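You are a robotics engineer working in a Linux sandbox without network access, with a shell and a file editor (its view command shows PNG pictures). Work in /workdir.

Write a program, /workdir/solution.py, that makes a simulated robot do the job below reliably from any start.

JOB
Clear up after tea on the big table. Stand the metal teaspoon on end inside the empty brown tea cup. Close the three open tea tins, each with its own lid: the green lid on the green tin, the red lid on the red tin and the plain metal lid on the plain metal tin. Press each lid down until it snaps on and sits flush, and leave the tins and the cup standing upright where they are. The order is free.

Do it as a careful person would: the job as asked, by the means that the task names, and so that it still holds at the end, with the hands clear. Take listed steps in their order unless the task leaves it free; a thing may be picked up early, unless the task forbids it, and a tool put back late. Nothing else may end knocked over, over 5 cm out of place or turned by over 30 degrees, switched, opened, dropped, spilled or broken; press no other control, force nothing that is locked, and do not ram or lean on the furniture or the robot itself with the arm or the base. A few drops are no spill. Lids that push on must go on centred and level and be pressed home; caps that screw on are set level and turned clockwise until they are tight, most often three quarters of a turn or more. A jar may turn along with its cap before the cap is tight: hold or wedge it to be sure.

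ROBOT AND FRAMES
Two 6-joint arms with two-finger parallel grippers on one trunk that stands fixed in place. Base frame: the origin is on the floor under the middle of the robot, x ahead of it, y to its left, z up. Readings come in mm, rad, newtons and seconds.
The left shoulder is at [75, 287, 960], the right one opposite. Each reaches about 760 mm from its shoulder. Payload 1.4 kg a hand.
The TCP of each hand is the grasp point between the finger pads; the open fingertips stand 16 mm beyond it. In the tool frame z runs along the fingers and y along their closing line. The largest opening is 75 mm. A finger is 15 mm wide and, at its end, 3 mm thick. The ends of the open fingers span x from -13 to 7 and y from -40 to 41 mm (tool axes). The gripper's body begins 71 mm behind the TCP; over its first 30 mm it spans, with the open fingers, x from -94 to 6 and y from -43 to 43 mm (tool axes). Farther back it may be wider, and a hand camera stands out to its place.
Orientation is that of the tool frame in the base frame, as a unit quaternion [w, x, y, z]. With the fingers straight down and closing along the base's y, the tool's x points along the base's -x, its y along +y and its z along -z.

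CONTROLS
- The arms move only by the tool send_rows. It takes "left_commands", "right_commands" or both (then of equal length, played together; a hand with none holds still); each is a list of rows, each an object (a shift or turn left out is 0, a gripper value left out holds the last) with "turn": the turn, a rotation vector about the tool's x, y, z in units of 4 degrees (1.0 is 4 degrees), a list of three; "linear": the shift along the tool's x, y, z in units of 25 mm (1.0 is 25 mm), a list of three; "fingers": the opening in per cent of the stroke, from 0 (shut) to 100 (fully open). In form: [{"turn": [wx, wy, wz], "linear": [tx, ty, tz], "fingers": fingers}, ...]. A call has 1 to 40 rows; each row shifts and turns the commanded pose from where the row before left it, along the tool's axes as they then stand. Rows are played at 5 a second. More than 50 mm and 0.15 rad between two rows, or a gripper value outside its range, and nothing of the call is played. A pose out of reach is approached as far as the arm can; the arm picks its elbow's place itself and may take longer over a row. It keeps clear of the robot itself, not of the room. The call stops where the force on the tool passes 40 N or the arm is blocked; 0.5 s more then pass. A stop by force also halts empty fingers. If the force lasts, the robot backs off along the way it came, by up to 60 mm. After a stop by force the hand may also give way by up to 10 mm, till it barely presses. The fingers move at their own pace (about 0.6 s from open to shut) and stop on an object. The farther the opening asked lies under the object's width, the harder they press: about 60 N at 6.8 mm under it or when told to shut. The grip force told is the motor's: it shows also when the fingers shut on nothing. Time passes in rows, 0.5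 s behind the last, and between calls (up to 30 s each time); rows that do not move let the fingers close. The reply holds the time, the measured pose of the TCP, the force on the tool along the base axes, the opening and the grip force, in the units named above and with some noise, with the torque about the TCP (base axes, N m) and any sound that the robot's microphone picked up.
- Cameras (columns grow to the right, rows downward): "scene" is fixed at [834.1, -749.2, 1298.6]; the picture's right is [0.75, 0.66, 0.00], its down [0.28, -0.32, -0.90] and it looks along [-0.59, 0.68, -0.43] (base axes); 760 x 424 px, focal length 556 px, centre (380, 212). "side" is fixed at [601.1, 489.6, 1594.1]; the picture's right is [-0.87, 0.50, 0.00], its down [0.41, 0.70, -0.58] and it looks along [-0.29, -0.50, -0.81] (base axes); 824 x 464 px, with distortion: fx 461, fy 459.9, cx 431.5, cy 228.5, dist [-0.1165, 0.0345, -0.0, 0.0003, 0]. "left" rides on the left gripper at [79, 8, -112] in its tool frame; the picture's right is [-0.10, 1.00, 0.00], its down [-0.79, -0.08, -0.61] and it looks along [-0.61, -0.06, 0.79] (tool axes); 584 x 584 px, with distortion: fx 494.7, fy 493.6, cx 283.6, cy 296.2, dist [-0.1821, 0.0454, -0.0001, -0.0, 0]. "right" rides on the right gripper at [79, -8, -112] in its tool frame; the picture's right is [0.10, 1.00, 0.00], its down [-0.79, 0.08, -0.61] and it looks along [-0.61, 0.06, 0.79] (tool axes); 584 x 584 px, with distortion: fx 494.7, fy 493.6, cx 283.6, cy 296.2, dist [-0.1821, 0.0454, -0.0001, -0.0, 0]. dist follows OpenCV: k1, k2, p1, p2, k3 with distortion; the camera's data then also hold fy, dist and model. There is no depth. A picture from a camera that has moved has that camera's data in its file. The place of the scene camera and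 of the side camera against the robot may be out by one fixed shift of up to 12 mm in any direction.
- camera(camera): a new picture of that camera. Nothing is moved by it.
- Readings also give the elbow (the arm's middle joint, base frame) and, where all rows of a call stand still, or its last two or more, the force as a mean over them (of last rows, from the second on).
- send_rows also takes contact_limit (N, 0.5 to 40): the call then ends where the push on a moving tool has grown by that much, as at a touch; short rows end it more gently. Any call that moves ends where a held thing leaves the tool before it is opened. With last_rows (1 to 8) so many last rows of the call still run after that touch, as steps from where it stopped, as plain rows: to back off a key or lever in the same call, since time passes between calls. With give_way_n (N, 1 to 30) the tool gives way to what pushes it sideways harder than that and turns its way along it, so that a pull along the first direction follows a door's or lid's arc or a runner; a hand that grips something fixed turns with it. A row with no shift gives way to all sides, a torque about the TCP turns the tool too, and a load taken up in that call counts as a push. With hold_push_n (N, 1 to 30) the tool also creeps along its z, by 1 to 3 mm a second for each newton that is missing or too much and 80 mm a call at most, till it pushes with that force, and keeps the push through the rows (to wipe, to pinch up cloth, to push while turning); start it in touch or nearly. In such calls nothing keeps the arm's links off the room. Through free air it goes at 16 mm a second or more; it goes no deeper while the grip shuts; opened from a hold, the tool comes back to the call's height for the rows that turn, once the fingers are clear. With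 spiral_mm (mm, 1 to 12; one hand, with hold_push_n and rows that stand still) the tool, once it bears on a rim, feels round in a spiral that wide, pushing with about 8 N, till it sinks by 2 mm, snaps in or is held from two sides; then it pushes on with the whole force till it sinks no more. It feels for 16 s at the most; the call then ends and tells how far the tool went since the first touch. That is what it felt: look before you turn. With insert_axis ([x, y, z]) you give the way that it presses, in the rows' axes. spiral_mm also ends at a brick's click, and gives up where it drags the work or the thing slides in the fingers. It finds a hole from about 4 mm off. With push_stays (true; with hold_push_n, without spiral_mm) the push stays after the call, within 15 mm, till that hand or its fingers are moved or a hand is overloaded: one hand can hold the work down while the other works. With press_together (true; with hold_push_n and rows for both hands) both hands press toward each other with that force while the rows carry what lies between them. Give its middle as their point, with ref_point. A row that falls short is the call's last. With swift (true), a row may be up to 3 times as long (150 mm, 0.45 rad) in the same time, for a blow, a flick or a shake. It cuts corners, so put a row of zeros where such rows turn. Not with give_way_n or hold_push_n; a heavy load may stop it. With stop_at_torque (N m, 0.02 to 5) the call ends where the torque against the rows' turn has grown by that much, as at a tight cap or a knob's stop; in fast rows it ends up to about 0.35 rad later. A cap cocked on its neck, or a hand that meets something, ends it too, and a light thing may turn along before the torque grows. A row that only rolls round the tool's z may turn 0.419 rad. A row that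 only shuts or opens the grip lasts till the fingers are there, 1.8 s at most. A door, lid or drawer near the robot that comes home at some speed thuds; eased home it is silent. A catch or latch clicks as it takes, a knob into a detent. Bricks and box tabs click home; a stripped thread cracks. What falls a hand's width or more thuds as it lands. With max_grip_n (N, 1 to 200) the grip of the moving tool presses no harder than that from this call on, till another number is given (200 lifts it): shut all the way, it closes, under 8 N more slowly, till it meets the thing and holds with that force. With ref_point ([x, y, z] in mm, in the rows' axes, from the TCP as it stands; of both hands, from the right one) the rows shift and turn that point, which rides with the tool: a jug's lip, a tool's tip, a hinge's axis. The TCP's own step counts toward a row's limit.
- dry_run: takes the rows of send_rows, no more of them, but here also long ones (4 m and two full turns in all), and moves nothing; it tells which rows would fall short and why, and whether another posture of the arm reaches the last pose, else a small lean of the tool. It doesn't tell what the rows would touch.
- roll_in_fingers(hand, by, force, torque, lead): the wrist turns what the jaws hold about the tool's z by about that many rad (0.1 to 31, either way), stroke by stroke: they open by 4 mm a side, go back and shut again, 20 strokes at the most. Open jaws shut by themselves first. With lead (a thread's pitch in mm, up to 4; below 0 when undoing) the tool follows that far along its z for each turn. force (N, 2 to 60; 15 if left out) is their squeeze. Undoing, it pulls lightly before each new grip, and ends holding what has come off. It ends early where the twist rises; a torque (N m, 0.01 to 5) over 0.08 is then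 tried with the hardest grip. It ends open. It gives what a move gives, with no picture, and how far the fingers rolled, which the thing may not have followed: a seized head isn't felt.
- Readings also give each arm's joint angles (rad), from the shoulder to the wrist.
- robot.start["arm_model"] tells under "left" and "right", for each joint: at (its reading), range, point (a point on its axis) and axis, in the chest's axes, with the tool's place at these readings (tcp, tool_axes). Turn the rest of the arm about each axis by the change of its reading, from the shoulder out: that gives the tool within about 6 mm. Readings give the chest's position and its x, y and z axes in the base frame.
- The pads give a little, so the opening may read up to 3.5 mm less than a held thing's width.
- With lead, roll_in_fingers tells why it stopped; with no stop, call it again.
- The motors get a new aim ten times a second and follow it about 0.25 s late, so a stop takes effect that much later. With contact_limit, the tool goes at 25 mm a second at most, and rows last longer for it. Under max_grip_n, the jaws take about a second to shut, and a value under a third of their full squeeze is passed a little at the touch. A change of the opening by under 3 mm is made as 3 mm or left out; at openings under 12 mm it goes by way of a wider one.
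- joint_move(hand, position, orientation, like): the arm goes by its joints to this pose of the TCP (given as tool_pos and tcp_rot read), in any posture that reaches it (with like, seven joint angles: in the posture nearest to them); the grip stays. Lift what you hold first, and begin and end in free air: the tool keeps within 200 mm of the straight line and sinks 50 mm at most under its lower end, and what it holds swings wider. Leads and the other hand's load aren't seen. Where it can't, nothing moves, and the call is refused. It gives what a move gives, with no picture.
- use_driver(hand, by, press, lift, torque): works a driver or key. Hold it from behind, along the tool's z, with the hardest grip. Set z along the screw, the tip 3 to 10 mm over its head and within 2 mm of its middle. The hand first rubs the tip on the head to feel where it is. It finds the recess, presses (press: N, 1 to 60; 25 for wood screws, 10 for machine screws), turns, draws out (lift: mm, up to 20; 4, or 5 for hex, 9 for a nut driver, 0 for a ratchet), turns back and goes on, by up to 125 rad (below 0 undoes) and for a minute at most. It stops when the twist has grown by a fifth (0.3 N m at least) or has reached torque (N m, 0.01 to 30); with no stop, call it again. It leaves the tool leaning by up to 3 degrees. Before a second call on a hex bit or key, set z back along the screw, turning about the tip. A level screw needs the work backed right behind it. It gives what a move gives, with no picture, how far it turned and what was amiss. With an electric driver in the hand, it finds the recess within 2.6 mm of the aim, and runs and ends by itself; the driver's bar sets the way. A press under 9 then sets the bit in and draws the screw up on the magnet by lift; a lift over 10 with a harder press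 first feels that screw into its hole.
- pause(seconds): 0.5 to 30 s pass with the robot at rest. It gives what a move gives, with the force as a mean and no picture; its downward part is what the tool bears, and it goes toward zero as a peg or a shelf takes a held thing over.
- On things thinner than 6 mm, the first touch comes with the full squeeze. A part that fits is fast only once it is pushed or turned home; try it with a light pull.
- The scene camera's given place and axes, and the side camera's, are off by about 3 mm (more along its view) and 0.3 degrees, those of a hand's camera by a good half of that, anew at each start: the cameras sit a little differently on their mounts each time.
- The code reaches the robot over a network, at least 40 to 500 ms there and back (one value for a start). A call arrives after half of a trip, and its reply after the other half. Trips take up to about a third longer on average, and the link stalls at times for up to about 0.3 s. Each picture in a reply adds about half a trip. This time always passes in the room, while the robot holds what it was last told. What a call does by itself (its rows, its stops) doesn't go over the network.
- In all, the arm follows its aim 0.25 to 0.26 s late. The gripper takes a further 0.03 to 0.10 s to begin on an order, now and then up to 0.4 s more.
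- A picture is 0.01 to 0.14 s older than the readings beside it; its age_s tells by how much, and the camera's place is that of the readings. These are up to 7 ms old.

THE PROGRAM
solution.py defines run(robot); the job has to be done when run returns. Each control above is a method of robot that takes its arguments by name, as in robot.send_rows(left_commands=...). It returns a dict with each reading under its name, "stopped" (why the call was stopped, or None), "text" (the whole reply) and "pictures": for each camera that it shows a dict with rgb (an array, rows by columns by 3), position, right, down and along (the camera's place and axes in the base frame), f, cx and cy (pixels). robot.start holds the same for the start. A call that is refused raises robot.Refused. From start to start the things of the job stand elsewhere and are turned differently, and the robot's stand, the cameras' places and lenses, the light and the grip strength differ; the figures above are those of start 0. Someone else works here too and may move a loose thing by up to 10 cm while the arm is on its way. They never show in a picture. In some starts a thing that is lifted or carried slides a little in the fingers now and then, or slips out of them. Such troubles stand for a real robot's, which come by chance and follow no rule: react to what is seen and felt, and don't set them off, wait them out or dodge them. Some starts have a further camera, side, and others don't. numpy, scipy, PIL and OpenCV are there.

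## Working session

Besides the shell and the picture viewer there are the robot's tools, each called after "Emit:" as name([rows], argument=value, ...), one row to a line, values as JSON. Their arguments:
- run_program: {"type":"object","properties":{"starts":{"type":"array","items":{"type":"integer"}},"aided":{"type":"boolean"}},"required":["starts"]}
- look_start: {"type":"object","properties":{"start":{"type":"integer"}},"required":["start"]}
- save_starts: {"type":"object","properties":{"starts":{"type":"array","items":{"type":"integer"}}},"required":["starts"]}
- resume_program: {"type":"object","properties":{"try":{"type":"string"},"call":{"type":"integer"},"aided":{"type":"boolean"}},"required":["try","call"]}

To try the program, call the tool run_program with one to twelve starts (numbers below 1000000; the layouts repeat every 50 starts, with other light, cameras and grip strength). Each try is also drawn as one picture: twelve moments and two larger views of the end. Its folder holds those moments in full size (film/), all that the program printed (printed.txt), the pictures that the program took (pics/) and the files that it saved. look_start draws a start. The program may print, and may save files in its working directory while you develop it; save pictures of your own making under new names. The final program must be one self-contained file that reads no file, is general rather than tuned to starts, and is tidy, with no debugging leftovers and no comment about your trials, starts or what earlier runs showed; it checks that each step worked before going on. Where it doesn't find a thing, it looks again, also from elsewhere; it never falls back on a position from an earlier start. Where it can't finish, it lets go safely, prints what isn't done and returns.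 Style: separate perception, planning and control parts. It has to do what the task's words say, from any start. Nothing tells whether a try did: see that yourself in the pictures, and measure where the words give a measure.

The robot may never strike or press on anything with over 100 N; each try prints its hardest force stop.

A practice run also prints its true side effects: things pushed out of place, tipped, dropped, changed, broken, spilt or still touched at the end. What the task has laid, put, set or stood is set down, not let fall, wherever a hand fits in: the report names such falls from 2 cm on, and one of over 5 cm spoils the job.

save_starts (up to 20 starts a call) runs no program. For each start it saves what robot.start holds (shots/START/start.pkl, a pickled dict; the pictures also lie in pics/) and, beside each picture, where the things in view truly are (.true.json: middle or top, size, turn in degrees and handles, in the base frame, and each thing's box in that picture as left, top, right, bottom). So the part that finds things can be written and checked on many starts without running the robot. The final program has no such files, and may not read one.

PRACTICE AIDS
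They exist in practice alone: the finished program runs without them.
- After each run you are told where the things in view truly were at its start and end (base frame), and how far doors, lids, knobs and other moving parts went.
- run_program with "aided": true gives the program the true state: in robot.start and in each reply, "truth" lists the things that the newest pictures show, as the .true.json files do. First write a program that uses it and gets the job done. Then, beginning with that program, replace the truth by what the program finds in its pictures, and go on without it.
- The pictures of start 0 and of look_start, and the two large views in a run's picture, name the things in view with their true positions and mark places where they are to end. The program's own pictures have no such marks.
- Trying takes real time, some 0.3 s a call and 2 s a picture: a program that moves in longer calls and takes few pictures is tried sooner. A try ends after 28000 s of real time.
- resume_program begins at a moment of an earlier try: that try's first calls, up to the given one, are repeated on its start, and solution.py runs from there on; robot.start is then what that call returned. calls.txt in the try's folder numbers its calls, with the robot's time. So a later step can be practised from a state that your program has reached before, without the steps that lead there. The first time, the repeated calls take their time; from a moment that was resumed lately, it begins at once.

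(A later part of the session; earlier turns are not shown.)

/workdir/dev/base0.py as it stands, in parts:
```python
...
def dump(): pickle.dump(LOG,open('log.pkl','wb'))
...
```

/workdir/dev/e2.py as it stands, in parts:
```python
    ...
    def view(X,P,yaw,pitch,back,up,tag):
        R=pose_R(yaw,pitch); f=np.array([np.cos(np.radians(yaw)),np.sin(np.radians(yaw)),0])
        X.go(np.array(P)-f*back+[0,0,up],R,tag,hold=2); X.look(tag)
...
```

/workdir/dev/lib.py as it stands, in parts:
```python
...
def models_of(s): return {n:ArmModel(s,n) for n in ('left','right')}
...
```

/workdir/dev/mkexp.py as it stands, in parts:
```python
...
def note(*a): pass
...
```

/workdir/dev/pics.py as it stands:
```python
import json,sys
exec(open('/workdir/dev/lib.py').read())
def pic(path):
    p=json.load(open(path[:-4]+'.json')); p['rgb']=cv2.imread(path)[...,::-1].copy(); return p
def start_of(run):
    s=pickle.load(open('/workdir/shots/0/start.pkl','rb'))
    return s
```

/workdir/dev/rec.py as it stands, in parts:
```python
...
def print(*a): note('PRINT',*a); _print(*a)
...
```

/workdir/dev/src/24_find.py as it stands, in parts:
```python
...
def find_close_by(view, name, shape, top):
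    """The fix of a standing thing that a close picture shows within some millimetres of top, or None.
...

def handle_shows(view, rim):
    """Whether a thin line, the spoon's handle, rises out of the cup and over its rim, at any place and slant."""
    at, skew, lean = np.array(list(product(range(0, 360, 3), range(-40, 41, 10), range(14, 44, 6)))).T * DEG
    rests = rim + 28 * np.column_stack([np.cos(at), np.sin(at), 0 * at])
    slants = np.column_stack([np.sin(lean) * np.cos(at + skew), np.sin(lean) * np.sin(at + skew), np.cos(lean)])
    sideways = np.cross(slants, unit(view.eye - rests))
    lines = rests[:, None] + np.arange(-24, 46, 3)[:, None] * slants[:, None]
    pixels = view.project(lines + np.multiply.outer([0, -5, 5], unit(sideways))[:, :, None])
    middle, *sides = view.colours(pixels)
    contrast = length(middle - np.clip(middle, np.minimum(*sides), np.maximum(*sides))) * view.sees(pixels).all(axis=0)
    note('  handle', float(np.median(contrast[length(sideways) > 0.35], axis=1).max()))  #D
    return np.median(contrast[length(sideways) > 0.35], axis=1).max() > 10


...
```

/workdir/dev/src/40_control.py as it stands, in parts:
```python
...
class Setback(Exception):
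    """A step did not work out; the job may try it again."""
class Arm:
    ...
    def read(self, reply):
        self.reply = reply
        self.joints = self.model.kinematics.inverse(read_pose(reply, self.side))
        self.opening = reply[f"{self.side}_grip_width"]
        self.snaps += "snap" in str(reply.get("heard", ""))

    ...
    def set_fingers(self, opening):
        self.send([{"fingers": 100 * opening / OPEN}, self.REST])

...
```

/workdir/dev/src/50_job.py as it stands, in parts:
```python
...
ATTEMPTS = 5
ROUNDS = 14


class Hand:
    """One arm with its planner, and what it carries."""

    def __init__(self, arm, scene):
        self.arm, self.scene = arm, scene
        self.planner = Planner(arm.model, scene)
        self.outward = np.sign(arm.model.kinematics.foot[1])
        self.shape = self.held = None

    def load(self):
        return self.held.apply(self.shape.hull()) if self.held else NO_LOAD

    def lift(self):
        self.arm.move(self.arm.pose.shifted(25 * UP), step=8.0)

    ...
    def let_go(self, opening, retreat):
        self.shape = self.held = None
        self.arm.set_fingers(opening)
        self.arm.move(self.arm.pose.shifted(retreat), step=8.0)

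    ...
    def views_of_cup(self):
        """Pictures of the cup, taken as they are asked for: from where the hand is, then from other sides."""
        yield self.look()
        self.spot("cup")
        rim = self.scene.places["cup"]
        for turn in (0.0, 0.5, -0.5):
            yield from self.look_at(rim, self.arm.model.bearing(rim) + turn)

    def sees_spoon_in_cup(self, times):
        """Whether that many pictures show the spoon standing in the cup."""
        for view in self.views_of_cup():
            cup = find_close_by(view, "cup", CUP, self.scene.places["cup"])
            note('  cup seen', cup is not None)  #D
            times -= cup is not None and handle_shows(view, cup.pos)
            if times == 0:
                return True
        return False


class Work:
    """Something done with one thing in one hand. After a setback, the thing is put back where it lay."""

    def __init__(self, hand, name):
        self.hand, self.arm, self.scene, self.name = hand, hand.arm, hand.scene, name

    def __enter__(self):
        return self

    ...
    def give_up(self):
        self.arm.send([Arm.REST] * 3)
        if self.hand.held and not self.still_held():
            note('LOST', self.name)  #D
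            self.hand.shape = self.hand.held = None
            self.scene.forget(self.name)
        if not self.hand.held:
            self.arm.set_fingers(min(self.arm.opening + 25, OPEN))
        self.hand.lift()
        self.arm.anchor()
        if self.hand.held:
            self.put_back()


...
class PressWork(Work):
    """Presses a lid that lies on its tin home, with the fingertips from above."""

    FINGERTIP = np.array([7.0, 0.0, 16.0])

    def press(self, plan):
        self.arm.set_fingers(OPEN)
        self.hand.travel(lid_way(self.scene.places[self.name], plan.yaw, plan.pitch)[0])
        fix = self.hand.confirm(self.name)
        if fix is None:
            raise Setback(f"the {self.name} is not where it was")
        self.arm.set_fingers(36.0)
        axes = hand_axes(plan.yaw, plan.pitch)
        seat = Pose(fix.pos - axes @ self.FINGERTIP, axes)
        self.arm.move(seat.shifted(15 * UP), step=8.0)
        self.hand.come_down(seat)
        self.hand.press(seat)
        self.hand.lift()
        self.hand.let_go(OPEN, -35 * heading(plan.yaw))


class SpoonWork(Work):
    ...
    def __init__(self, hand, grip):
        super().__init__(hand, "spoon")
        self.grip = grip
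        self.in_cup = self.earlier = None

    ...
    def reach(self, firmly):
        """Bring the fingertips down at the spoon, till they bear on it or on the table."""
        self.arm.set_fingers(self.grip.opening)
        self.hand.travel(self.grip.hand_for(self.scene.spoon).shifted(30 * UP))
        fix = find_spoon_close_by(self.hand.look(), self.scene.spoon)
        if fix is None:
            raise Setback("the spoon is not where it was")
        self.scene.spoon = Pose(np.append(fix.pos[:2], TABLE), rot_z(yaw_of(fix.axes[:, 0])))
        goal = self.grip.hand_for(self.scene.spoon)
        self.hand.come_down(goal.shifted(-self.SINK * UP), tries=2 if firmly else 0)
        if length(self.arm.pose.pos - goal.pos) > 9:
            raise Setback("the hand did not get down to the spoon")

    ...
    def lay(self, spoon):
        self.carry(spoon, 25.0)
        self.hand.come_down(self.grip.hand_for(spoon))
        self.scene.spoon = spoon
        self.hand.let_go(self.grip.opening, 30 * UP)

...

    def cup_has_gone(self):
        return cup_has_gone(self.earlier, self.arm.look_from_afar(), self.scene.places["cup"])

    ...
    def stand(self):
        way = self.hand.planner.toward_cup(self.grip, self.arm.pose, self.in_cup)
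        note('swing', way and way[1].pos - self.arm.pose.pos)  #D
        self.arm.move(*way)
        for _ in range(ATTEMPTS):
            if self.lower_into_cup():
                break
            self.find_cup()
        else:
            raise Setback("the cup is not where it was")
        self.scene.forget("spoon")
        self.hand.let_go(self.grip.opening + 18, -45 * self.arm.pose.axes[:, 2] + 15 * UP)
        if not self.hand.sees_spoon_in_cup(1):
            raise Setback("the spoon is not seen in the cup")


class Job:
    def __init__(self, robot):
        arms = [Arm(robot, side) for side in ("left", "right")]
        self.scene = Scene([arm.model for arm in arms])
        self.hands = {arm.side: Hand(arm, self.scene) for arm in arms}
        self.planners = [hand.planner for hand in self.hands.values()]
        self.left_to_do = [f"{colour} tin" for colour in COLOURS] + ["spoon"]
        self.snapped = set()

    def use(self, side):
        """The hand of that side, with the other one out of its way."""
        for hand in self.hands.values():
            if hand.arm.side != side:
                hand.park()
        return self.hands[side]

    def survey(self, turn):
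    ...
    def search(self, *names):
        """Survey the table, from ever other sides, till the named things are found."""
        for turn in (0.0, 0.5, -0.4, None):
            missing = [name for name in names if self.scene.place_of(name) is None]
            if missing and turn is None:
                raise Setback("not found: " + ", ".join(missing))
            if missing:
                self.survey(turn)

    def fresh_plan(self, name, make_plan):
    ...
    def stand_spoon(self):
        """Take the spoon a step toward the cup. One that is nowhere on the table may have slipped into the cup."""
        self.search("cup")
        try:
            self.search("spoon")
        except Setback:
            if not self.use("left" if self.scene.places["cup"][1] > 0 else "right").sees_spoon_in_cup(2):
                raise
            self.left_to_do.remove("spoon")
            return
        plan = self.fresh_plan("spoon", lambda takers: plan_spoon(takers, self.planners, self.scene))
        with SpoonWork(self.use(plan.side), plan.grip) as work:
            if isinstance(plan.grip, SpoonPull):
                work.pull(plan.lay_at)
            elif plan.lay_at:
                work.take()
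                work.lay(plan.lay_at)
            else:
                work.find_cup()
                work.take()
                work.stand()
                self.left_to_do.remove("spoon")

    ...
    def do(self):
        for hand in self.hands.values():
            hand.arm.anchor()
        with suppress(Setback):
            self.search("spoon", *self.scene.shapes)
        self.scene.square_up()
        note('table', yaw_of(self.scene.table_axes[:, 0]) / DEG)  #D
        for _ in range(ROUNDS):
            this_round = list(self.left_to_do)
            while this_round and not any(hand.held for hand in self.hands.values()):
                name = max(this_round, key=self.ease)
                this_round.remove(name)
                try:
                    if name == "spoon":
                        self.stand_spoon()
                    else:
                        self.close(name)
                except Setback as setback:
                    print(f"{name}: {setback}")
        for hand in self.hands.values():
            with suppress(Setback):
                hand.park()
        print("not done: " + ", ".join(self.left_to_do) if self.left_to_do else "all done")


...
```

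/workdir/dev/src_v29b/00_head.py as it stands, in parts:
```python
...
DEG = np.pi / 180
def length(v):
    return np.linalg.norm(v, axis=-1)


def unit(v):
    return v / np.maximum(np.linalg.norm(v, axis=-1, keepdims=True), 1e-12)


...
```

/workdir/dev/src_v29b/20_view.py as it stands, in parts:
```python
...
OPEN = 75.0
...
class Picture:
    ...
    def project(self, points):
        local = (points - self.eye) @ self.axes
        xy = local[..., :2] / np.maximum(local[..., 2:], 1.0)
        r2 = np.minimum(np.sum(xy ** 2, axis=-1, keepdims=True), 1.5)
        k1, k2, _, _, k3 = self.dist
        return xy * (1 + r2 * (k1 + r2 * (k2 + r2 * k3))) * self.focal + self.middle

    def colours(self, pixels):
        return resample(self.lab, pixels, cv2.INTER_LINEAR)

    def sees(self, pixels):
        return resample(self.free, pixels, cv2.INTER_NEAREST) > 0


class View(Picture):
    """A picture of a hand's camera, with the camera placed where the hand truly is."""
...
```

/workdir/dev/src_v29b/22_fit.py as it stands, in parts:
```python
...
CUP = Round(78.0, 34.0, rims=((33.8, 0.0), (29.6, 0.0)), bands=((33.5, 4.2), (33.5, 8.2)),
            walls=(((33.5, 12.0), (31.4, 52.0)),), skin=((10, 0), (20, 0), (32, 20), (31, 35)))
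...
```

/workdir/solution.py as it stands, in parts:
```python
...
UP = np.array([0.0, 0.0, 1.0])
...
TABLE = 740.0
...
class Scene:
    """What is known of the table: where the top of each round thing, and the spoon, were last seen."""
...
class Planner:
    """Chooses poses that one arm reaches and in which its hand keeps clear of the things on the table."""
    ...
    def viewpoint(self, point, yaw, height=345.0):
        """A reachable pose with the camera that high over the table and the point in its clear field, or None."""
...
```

```bash
cd /workdir && cat > dev/t95.py <<'E'
exec(open('/workdir/dev/pics.py').read())
S=start_of(None); M=models_of(S)
R=pickle.load(open('/workdir/dev/cupset.pkl','rb')); CAL=pickle.load(open('/workdir/dev/cupcal.pkl','rb'))
def view_of(r):
    E,cup=CAL[r['file'].split('/pics')[0]]
    for n in M: M[n].errors,M[n].mount_error=E[n]
    p=pic(r['file']); v=View(p,M[r['side']],68.0); v.rgb=p['rgb']
    return v,cup
SH=(120,9,5)
def evid(view, rim, span=np.arange(-24, 46, 3)):
    at, skew, lean = np.array(list(product(range(0, 360, 3), range(-40, 41, 10), range(14, 44, 6)))).T * DEG
    rests = rim + 28 * np.column_stack([np.cos(at), np.sin(at), 0 * at])
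    slants = np.column_stack([np.sin(lean) * np.cos(at + skew), np.sin(lean) * np.sin(at + skew), np.cos(lean)])
    sideways = np.cross(slants, unit(view.eye - rests))
    lines = rests[:, None] + span[:, None] * slants[:, None]
    out={}
    for w in (5,6):
        pixels = view.project(lines + np.multiply.outer([0, -w, w], unit(sideways))[:, :, None])
        middle, *sides = view.colours(pixels)
        free=view.sees(pixels).all(axis=0)
        c = length(middle - np.clip(middle, np.minimum(*sides), np.maximum(*sides))) * free
        ok=length(sideways) > 0.35
        out['med%d'%w]=np.median(c,axis=1)*ok
        out['sat%d'%w]=np.mean(np.minimum(c,10),axis=1)*ok
        out['up%d'%w]=np.median(c[:,9:],axis=1)*ok
    return out
if __name__=='__main__':
    G={}
    for r in R:
        v,cup=view_of(r)
        if cup is None: continue
        fx=find_close_by(v,'cup',CUP,cup)
        if fx is None: continue
        G.setdefault((r['file'].split('/pics')[0],r['label']),[]).append((r['file'],v.eye.copy(),{k:a.astype(np.float16) for k,a in evid(v,fx.pos).items()}))
    pickle.dump(G,open('/tmp/G.pkl','wb'))
E
time OMP_NUM_THREADS=1 python dev/t95.py; cat > dev/t96.py <<'E'
import pickle,numpy as np,itertools
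from scipy.ndimage import maximum_filter
np.set_printoptions(precision=1,suppress=True,linewidth=200)
G=pickle.load(open('/tmp/G.pkl','rb'))
for k in ('med5','med6','sat5','up5','up6'):
  for tol in (1,(3,1,1),3):
    res={0:[],1:[]}; s607=[]
    for (run,lab),L in G.items():
        A=[maximum_filter(e[k].astype(float).reshape(120,9,5),tol,mode=('wrap','nearest','nearest')) for f,eye,e in L]
        for i,j in itertools.combinations(range(len(L)),2):
            if np.linalg.norm(L[i][1]-L[j][1])>60:
                s=np.minimum(A[i],A[j]).max(); res[lab].append(s)
                n=[int(L[t][0].split('/')[-1][:3]) for t in (i,j)]
                if run.endswith('607') and lab and max(n)<226: s607.append(s)
    print(k,tol,len(res[0]),len(res[1]),'neg',np.percentile(res[0],[50,90,99,100]),'pos',np.percentile(res[1],[10,25,50,75]),np.array(s607))
E
python dev/t96.py
```

```text
med5 1 394 283 neg [0.9 1.5 2.4 9.8] pos [0.9 1.7 3.7 8.3] [4.2 5.3 4.1 5.6 3.7]
med5 (3, 1, 1) 394 283 neg [1.  1.6 2.5 9.8] pos [1.1 1.9 4.8 9.9] [6.1 5.7 5.7 5.6 5.4]
med5 3 394 283 neg [1.2 1.9 3.3 9.8] pos [ 1.4  2.3  5.7 11. ] [6.1 5.7 6.1 5.7 5.7]
med6 1 394 283 neg [ 1.1  1.7  2.7 11.6] pos [1.  1.6 3.9 9.5] [7.8 5.1 7.7 5.4 2.9]
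med6 (3, 1, 1) 394 283 neg [ 1.2  1.9  3.2 11.6] pos [ 1.1  1.9  5.2 10.4] [7.8 5.4 7.7 5.4 5.4]
med6 3 394 283 neg [ 1.5  2.3  3.3 11.9] pos [ 1.4  2.1  5.6 10.8] [8.  5.4 8.  5.4 5.4]
sat5 1 394 283 neg [2.1 3.  3.9 5.5] pos [2.2 3.4 4.5 6.6] [4.5 4.8 4.5 4.8 3.7]
sat5 (3, 1, 1) 394 283 neg [2.2 3.2 4.  5.5] pos [2.4 3.6 4.8 6.7] [5.3 4.8 5.3 4.8 4.8]
sat5 3 394 283 neg [2.5 3.4 4.  5.5] pos [2.7 3.8 5.2 6.7] [5.3 5.2 5.3 5.2 5.2]
up5 1 394 283 neg [ 1.2  2.5  8.2 16.2] pos [ 0.9  1.6  6.2 15.2] [6.8 7.9 6.7 8.3 4.2]
up5 (3, 1, 1) 394 283 neg [ 1.4  2.9 12.9 20.8] pos [ 1.1  2.4  8.3 16.6] [8.6 8.3 9.  8.3 5.7]
up5 3 394 283 neg [ 1.7  3.6 12.9 20.8] pos [ 1.4  3.4 10.2 18.5] [10.2  8.3 10.2  8.3  8.3]
up6 1 394 283 neg [ 1.5  3.   9.  24.3] pos [ 1.   1.8  7.3 18.3] [9.5 9.1 9.5 9.1 5.1]
up6 (3, 1, 1) 394 283 neg [ 1.7  3.7 13.5 26.6] pos [ 1.2  2.6 11.  19.8] [12.   9.1 12.   9.1  8.6]
up6 3 394 283 neg [ 2.1  4.4 13.8 27.8] pos [ 1.4  3.7 12.8 20.2] [12.8  9.1 13.4  9.1  9.1]
real	1m24.890s
user	1m23.793s
sys	0m3.121s
```

```bash
cd /workdir && cp -r dev/src dev/src_v30 && python - <<'E'
import re
p='dev/src/24_find.py'; s=open(p).read()
a=s.index('def handle_shows'); b=s.index('def cup_has_gone')
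s=s[:a]+'''def handle_signs(view, rim):
    """How clearly a thin line, the spoon's handle, rises out of the cup: a row for each place, a column a slant."""
    at, skew, lean = np.array(list(product(range(0, 360, 3), range(-40, 41, 10), range(14, 44, 6)))).T * DEG
    rests = rim + 28 * np.column_stack([np.cos(at), np.sin(at), 0 * at])
    slants = np.column_stack([np.sin(lean) * np.cos(at + skew), np.sin(lean) * np.sin(at + skew), np.cos(lean)])
    sideways = np.cross(slants, unit(view.eye - rests))
    lines = rests[:, None] + np.arange(-24, 46, 3)[:, None] * slants[:, None]
    pixels = view.project(lines + np.multiply.outer([0, -5, 5], unit(sideways))[:, :, None])
    middle, *sides = view.colours(pixels)
    contrast = length(middle - np.clip(middle, np.minimum(*sides), np.maximum(*sides))) * view.sees(pixels).all(axis=0)
    signs = np.median(contrast, axis=1) * (length(sideways) > 0.35)
    return maximum_filter(signs.reshape(len(set(at)), -1), (3, 1), mode="wrap")


'''+s[b:]
open(p,'w').write(s)

p='dev/src/50_job.py'; s=open(p).read()
a=s.index('    def sees_spoon_in_cup'); b=s.index('class Work:')
s=s[:a]+'''    def sees_spoon_in_cup(self, expected):
        """Whether two pictures show the spoon's handle in the same place; if it is expected, a clear one will do."""
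        earlier = 0.0
        for view in self.views_of_cup():
            cup = find_close_by(view, "cup", CUP, self.scene.places["cup"])
            note('  cup seen', cup is not None)  #D
            if cup is not None:
                signs = handle_signs(view, cup.pos)
                note('  handle', signs.max(), np.minimum(signs, earlier).max())  #D
                if np.minimum(signs, earlier).max() > 4 or (expected and signs.max() > 10):
                    return True
                earlier = np.maximum(signs, earlier)
        return False


'''+s[b:]
s=s.replace('self.hand.sees_spoon_in_cup(1)','self.hand.sees_spoon_in_cup(expected=True)')
s=s.replace('''        except Setback:
            if not self.use("left" if self.scene.places["cup"][1] > 0 else "right").sees_spoon_in_cup(2):
                raise
''','''        except NotFound:
            hand = self.use("left" if self.scene.places["cup"][1] > 0 else "right")
            if not hand.sees_spoon_in_cup(expected=False):
                raise
''')
s=s.replace('''    def __init__(self, hand, name):
        self.hand, self.arm, self.scene, self.name = hand, hand.arm, hand.scene, name
''','''    def __init__(self, hand, name, opening=OPEN):
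        self.hand, self.arm, self.scene, self.name, self.opening = hand, hand.arm, hand.scene, name, opening
''')
s=s.replace('''            self.arm.set_fingers(min(self.arm.opening + 25, OPEN))
        self.hand.lift()''','''            self.arm.set_fingers(np.clip(self.arm.opening, self.opening, OPEN))
        self.hand.lift()''')
s=s.replace('''        super().__init__(hand, "spoon")
''','''        super().__init__(hand, "spoon", grip.opening)
''')
s=s.replace('''ROUNDS = 14


class Hand:''','''ROUNDS = 14
SEARCHES = 3


class NotFound(Setback):
    """A search of the whole table has not shown a thing."""


class Hand:''')
s=s.replace('''        self.snapped = set()

''','''        self.snapped = set()
        self.sought_in_vain = []

''')
s=s.replace('''                raise Setback("not found: " + ", ".join(missing))
            if missing:
                self.survey(turn)
''','''                raise NotFound("not found: " + ", ".join(missing))
            if missing:
                self.survey(turn + 0.15 * (len(self.sought_in_vain) % SEARCHES))
''')
s=s.replace('''            this_round = list(self.left_to_do)
''','''            this_round = [name for name in self.left_to_do if self.sought_in_vain.count(name) < SEARCHES]
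''')
s=s.replace('''                    print(f"{name}: {setback}")
''','''                    print(f"{name}: {setback}")
                    if isinstance(setback, NotFound):
                        self.sought_in_vain.append(name)
''')
open(p,'w').write(s)
E
diff -r dev/src_v30 dev/src; sed -n 130,170p dev/src/26_scene.py
```

```text
diff -r dev/src_v30/24_find.py dev/src/24_find.py
154,155c154,155
< def handle_shows(view, rim):
<     """Whether a thin line, the spoon's handle, rises out of the cup and over its rim, at any place and slant."""
---
> def handle_signs(view, rim):
>     """How clearly a thin line, the spoon's handle, rises out of the cup: a row for each place, a column a slant."""
164,165c164,165
<     note('  handle', float(np.median(contrast[length(sideways) > 0.35], axis=1).max()))  #D
<     return np.median(contrast[length(sideways) > 0.35], axis=1).max() > 10
---
>     signs = np.median(contrast, axis=1) * (length(sideways) > 0.35)
>     return maximum_filter(signs.reshape(len(set(at)), -1), (3, 1), mode="wrap")
diff -r dev/src_v30/50_job.py dev/src/50_job.py
5a6,10
> SEARCHES = 3
> 
> 
> class NotFound(Setback):
>     """A search of the whole table has not shown a thing."""
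115,116c120,122
<     def sees_spoon_in_cup(self, times):
<         """Whether that many pictures show the spoon standing in the cup."""
---
>     def sees_spoon_in_cup(self, expected):
>         """Whether two pictures show the spoon's handle in the same place; if it is expected, a clear one will do."""
>         earlier = 0.0
120,122c126,131
<             times -= cup is not None and handle_shows(view, cup.pos)
<             if times == 0:
<                 return True
---
>             if cup is not None:
>                 signs = handle_signs(view, cup.pos)
>                 note('  handle', signs.max(), np.minimum(signs, earlier).max())  #D
>                 if np.minimum(signs, earlier).max() > 4 or (expected and signs.max() > 10):
>                     return True
>                 earlier = np.maximum(signs, earlier)
129,130c138,139
<     def __init__(self, hand, name):
<         self.hand, self.arm, self.scene, self.name = hand, hand.arm, hand.scene, name
---
>     def __init__(self, hand, name, opening=OPEN):
>         self.hand, self.arm, self.scene, self.name, self.opening = hand, hand.arm, hand.scene, name, opening
153c162
<             self.arm.set_fingers(min(self.arm.opening + 25, OPEN))
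---
>             self.arm.set_fingers(np.clip(self.arm.opening, self.opening, OPEN))
304c313
<         super().__init__(hand, "spoon")
---
>         super().__init__(hand, "spoon", grip.opening)
409c418
<         if not self.hand.sees_spoon_in_cup(1):
---
>         if not self.hand.sees_spoon_in_cup(expected=True):
420a430
>         self.sought_in_vain = []
445c455
<                 raise Setback("not found: " + ", ".join(missing))
---
>                 raise NotFound("not found: " + ", ".join(missing))
447c457
<                 self.survey(turn)
---
>                 self.survey(turn + 0.15 * (len(self.sought_in_vain) % SEARCHES))
499,500c509,511
<         except Setback:
<             if not self.use("left" if self.scene.places["cup"][1] > 0 else "right").sees_spoon_in_cup(2):
---
>         except NotFound:
>             hand = self.use("left" if self.scene.places["cup"][1] > 0 else "right")
>             if not hand.sees_spoon_in_cup(expected=False):
532c543
<             this_round = list(self.left_to_do)
---
>             this_round = [name for name in self.left_to_do if self.sought_in_vain.count(name) < SEARCHES]
542a554,555
>                     if isinstance(setback, NotFound):
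>                         self.sought_in_vain.append(name)
        self.shapes[tin] = closed(self.shapes[tin], self.shapes.pop(lid))
        self.places[tin] = self.places[tin] + LID_RISE * UP
        self.forget(lid)

    def square_up(self):
        """Take the table's near edge to run along the row in which the lids lie."""
        lids = np.array([top for name, top in self.places.items() if name.endswith("lid")])
        if len(lids) > 1:
            self.table_axes = rot_z(min(np.arange(-70, 71) * DEG, key=lambda yaw: np.ptp(lids @ heading(yaw))))

    def depth(self, points):
        """How far points lie toward the table's far side."""
        return points @ self.table_axes[:, 0]

    def back(self):
        """The depth up to which the table is taken to hold nothing but the things of the job."""
        tall = [self.depth(top) for name, top in self.places.items() if not name.endswith("lid")]
        return np.median(tall or SEARCHED[0])

    def on_table(self, poses, feet):
        """Those of the poses in which a thing's feet lie where things have been seen standing."""
        seen = np.vstack([s.measure()[0] + 30 * circle(UP, 8) for s in self.sightings if length(s.measure()[1]) < 3])
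        table = cv2.convexHull(seen[:, :2].astype(np.float32))
        return [pose for pose in poses
                if all(cv2.pointPolygonTest(table, (x, y), False) > 0 for x, y, _ in pose.apply(feet))]

    def spots_near(self, place, yaws, feet):
        """Poses on the table near a place, nearest first."""
        shifts = sorted(product(range(-120, 121, 30), range(-200, 201, 50), [0]), key=np.linalg.norm)
        poses = [Pose(place + self.table_axes @ shift, rot_z(yaw)) for shift, yaw in product(shifts, yaws)]
        return self.on_table(poses, feet)

    def posts(self, *but):
        """The things as upright cylinders: rows of x, y, radius and the top's height."""
        rows = [(*top[:2], self.shapes[name].radius, top[2]) for name, top in self.places.items() if name not in but]
        if self.spoon and "spoon" not in but:
            rows += [(*(self.spoon.pos + x * self.spoon.axes[:, 0])[:2], radius, TABLE + 14)
                     for x, radius in ((-60, 10), (-40, 10), (-20, 10), (0, 10), (20, 10), (40, 15), (55, 15))]
        return np.array(rows).reshape(-1, 4)
```

```bash
cd /workdir && python - <<'E'
import pickle,numpy as np,itertools
from scipy.ndimage import maximum_filter
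G=pickle.load(open('/tmp/G.pkl','rb'))
out=[]
for (run,lab),L in G.items():
    if lab: continue
    A=[maximum_filter(e['med5'].astype(float).reshape(120,-1),(3,1),mode='wrap') for f,eye,e in L]
    for i,j in itertools.combinations(range(len(L)),2):
        out.append((np.minimum(A[i],A[j]).max(),run[-13:],L[i][0][-12:],L[j][0][-12:],round(np.linalg.norm(L[i][1]-L[j][1]))))
for o in sorted(out)[::-1][:10]: print(o)
E
```

```text
(np.float64(9.7578125), '/044_start418', '006_left.png', '008_left.png', 189)
(np.float64(3.720703125), '/032_start435', '007_left.png', '161_left.png', 187)
(np.float64(3.67578125), '/029_start335', '008_left.png', '149_left.png', 9)
(np.float64(3.5078125), '/031_start135', '010_left.png', '163_left.png', 7)
(np.float64(3.44140625), '/032_start435', '010_left.png', '161_left.png', 10)
(np.float64(3.44140625), '/032_start435', '007_left.png', '010_left.png', 190)
(np.float64(3.173828125), '/028_start135', '010_left.png', '180_left.png', 13)
(np.float64(2.611328125), '/029_start285', '010_left.png', '166_left.png', 13)
(np.float64(2.462890625), '/042_start260', '006_left.png', '175_left.png', 132)
(np.float64(2.44921875), '/044_start418', '006_left.png', '013_left.png', 203)
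```

```bash
cd /workdir && python - <<'E'
p='dev/src/50_job.py'; s=open(p).read()
s=s.replace('''    def __init__(self, hand, name, opening=OPEN):
        self.hand, self.arm, self.scene, self.name, self.opening = hand, hand.arm, hand.scene, name, opening
''','''    opening = OPEN

    def __init__(self, hand, name):
        self.hand, self.arm, self.scene, self.name = hand, hand.arm, hand.scene, name
''')
s=s.replace('''        super().__init__(hand, "spoon", grip.opening)
        self.grip = grip
''','''        super().__init__(hand, "spoon")
        self.grip, self.opening = grip, grip.opening
''')
s=s.replace('''    FINGERTIP = np.array([7.0, 0.0, 16.0])
''','''    FINGERTIP = np.array([7.0, 0.0, 16.0])
    opening = 36.0
''')
s=s.replace("self.arm.set_fingers(36.0)","self.arm.set_fingers(self.opening)")
s=s.replace("self.arm.set_fingers(self.grip.opening)","self.arm.set_fingers(self.opening)")
s=s.replace("self.hand.let_go(self.grip.opening, 30 * UP)","self.hand.let_go(self.opening, 30 * UP)")
s=s.replace("self.hand.let_go(self.grip.opening + 18,","self.hand.let_go(self.opening + 18,")
open(p,'w').write(s)
E
cat > /tmp/t.py <<'E'
exec(open('/workdir/dev/pics.py').read())
S=start_of(None); M=models_of(S)
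for side,o in (('left',1),('right',-1)):
    P=Planner(M[side],Scene([]))
    for turn in (0,.15,.3,.5,.65,.8,-.4,-.25,-.1):
        pts=((370, 290, 14), (510, 290, 100), (510, 90, 100), (370, 90, 14))
        print(side,turn,[P.viewpoint(np.array([x,y*o,TABLE+h]),-turn*o) is not None for x,y,h in pts])
E
python /tmp/t.py; grep -n "opening" dev/src/50_job.py; bash dev/build.sh final; awk 'length>120' solution.py; grep -n "216_left\|^21[0-9] \|^20[5-9] " runs/053_start607/calls.txt
```

```text
left 0 [True, True, True, True]
left 0.15 [True, True, True, True]
left 0.3 [True, True, True, True]
left 0.5 [True, True, True, True]
left 0.65 [True, True, True, True]
left 0.8 [True, True, True, True]
left -0.4 [True, True, True, True]
left -0.25 [True, True, True, True]
left -0.1 [True, True, True, True]
right 0 [True, True, True, True]
right 0.15 [True, True, True, True]
right 0.3 [True, True, True, True]
right 0.5 [True, True, True, True]
right 0.65 [True, True, True, True]
right 0.8 [True, True, True, True]
right -0.4 [True, True, True, True]
right -0.25 [True, True, True, True]
right -0.1 [True, True, True, True]
87:    def let_go(self, opening, retreat):
89:        self.arm.set_fingers(opening)
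97:        self.let_go(min(self.arm.opening + 25, OPEN), 30 * UP)
138:    opening = OPEN
164:            self.arm.set_fingers(np.clip(self.arm.opening, self.opening, OPEN))
183:        return self.arm.opening > self.shape.radius
214:        if self.arm.opening < 2 * self.shape.radius - 7:
292:    opening = 36.0
300:        self.arm.set_fingers(self.opening)
317:        self.grip, self.opening = grip, grip.opening
321:        return self.arm.opening > 0.5
325:        self.arm.set_fingers(self.opening)
354:        note('spoon grip', self.arm.opening)  #D
378:        self.hand.let_go(self.opening, 30 * UP)
404:        note('in cup', self.arm.pose.pos - goal.pos, self.arm.opening)  #D
420:        self.hand.let_go(self.opening + 18, -45 * self.arm.pose.axes[:, 2] + 15 * UP)
1845 solution.py
205:205 352.4 s send_rows
206:206 352.5 s camera
207:207 356.5 s send_rows
208:208 357.4 s send_rows
209:209 360.0 s send_rows
210:210 360.0 s camera
211:211 363.0 s send_rows
212:212 363.1 s camera
213:213 365.5 s send_rows
214:214 365.5 s camera
215:215 367.9 s send_rows
216:216 367.9 s camera
217:217 377.6 s send_rows
218:218 378.6 s send_rows
219:219 380.7 s send_rows
```

```bash
cd /workdir && cp solution.py dev/final_v31.py && python - <<'E'
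import glob,cv2,numpy as np
ims=[]
for r in sorted(glob.glob('runs/053_start*')):
    im=cv2.imread(sorted(glob.glob(r+'/film/*.png'))[-1]); im=cv2.resize(im,(500,279),interpolation=cv2.INTER_AREA)
    cv2.putText(im,r.split('start')[-1],(5,22),0,0.8,(0,255,255),2); ims.append(im)
cv2.imwrite('/tmp/e1.png',np.vstack([np.hstack(ims[i:i+3]) for i in range(0,12,3)]))
E
```

```text
(no output)
```

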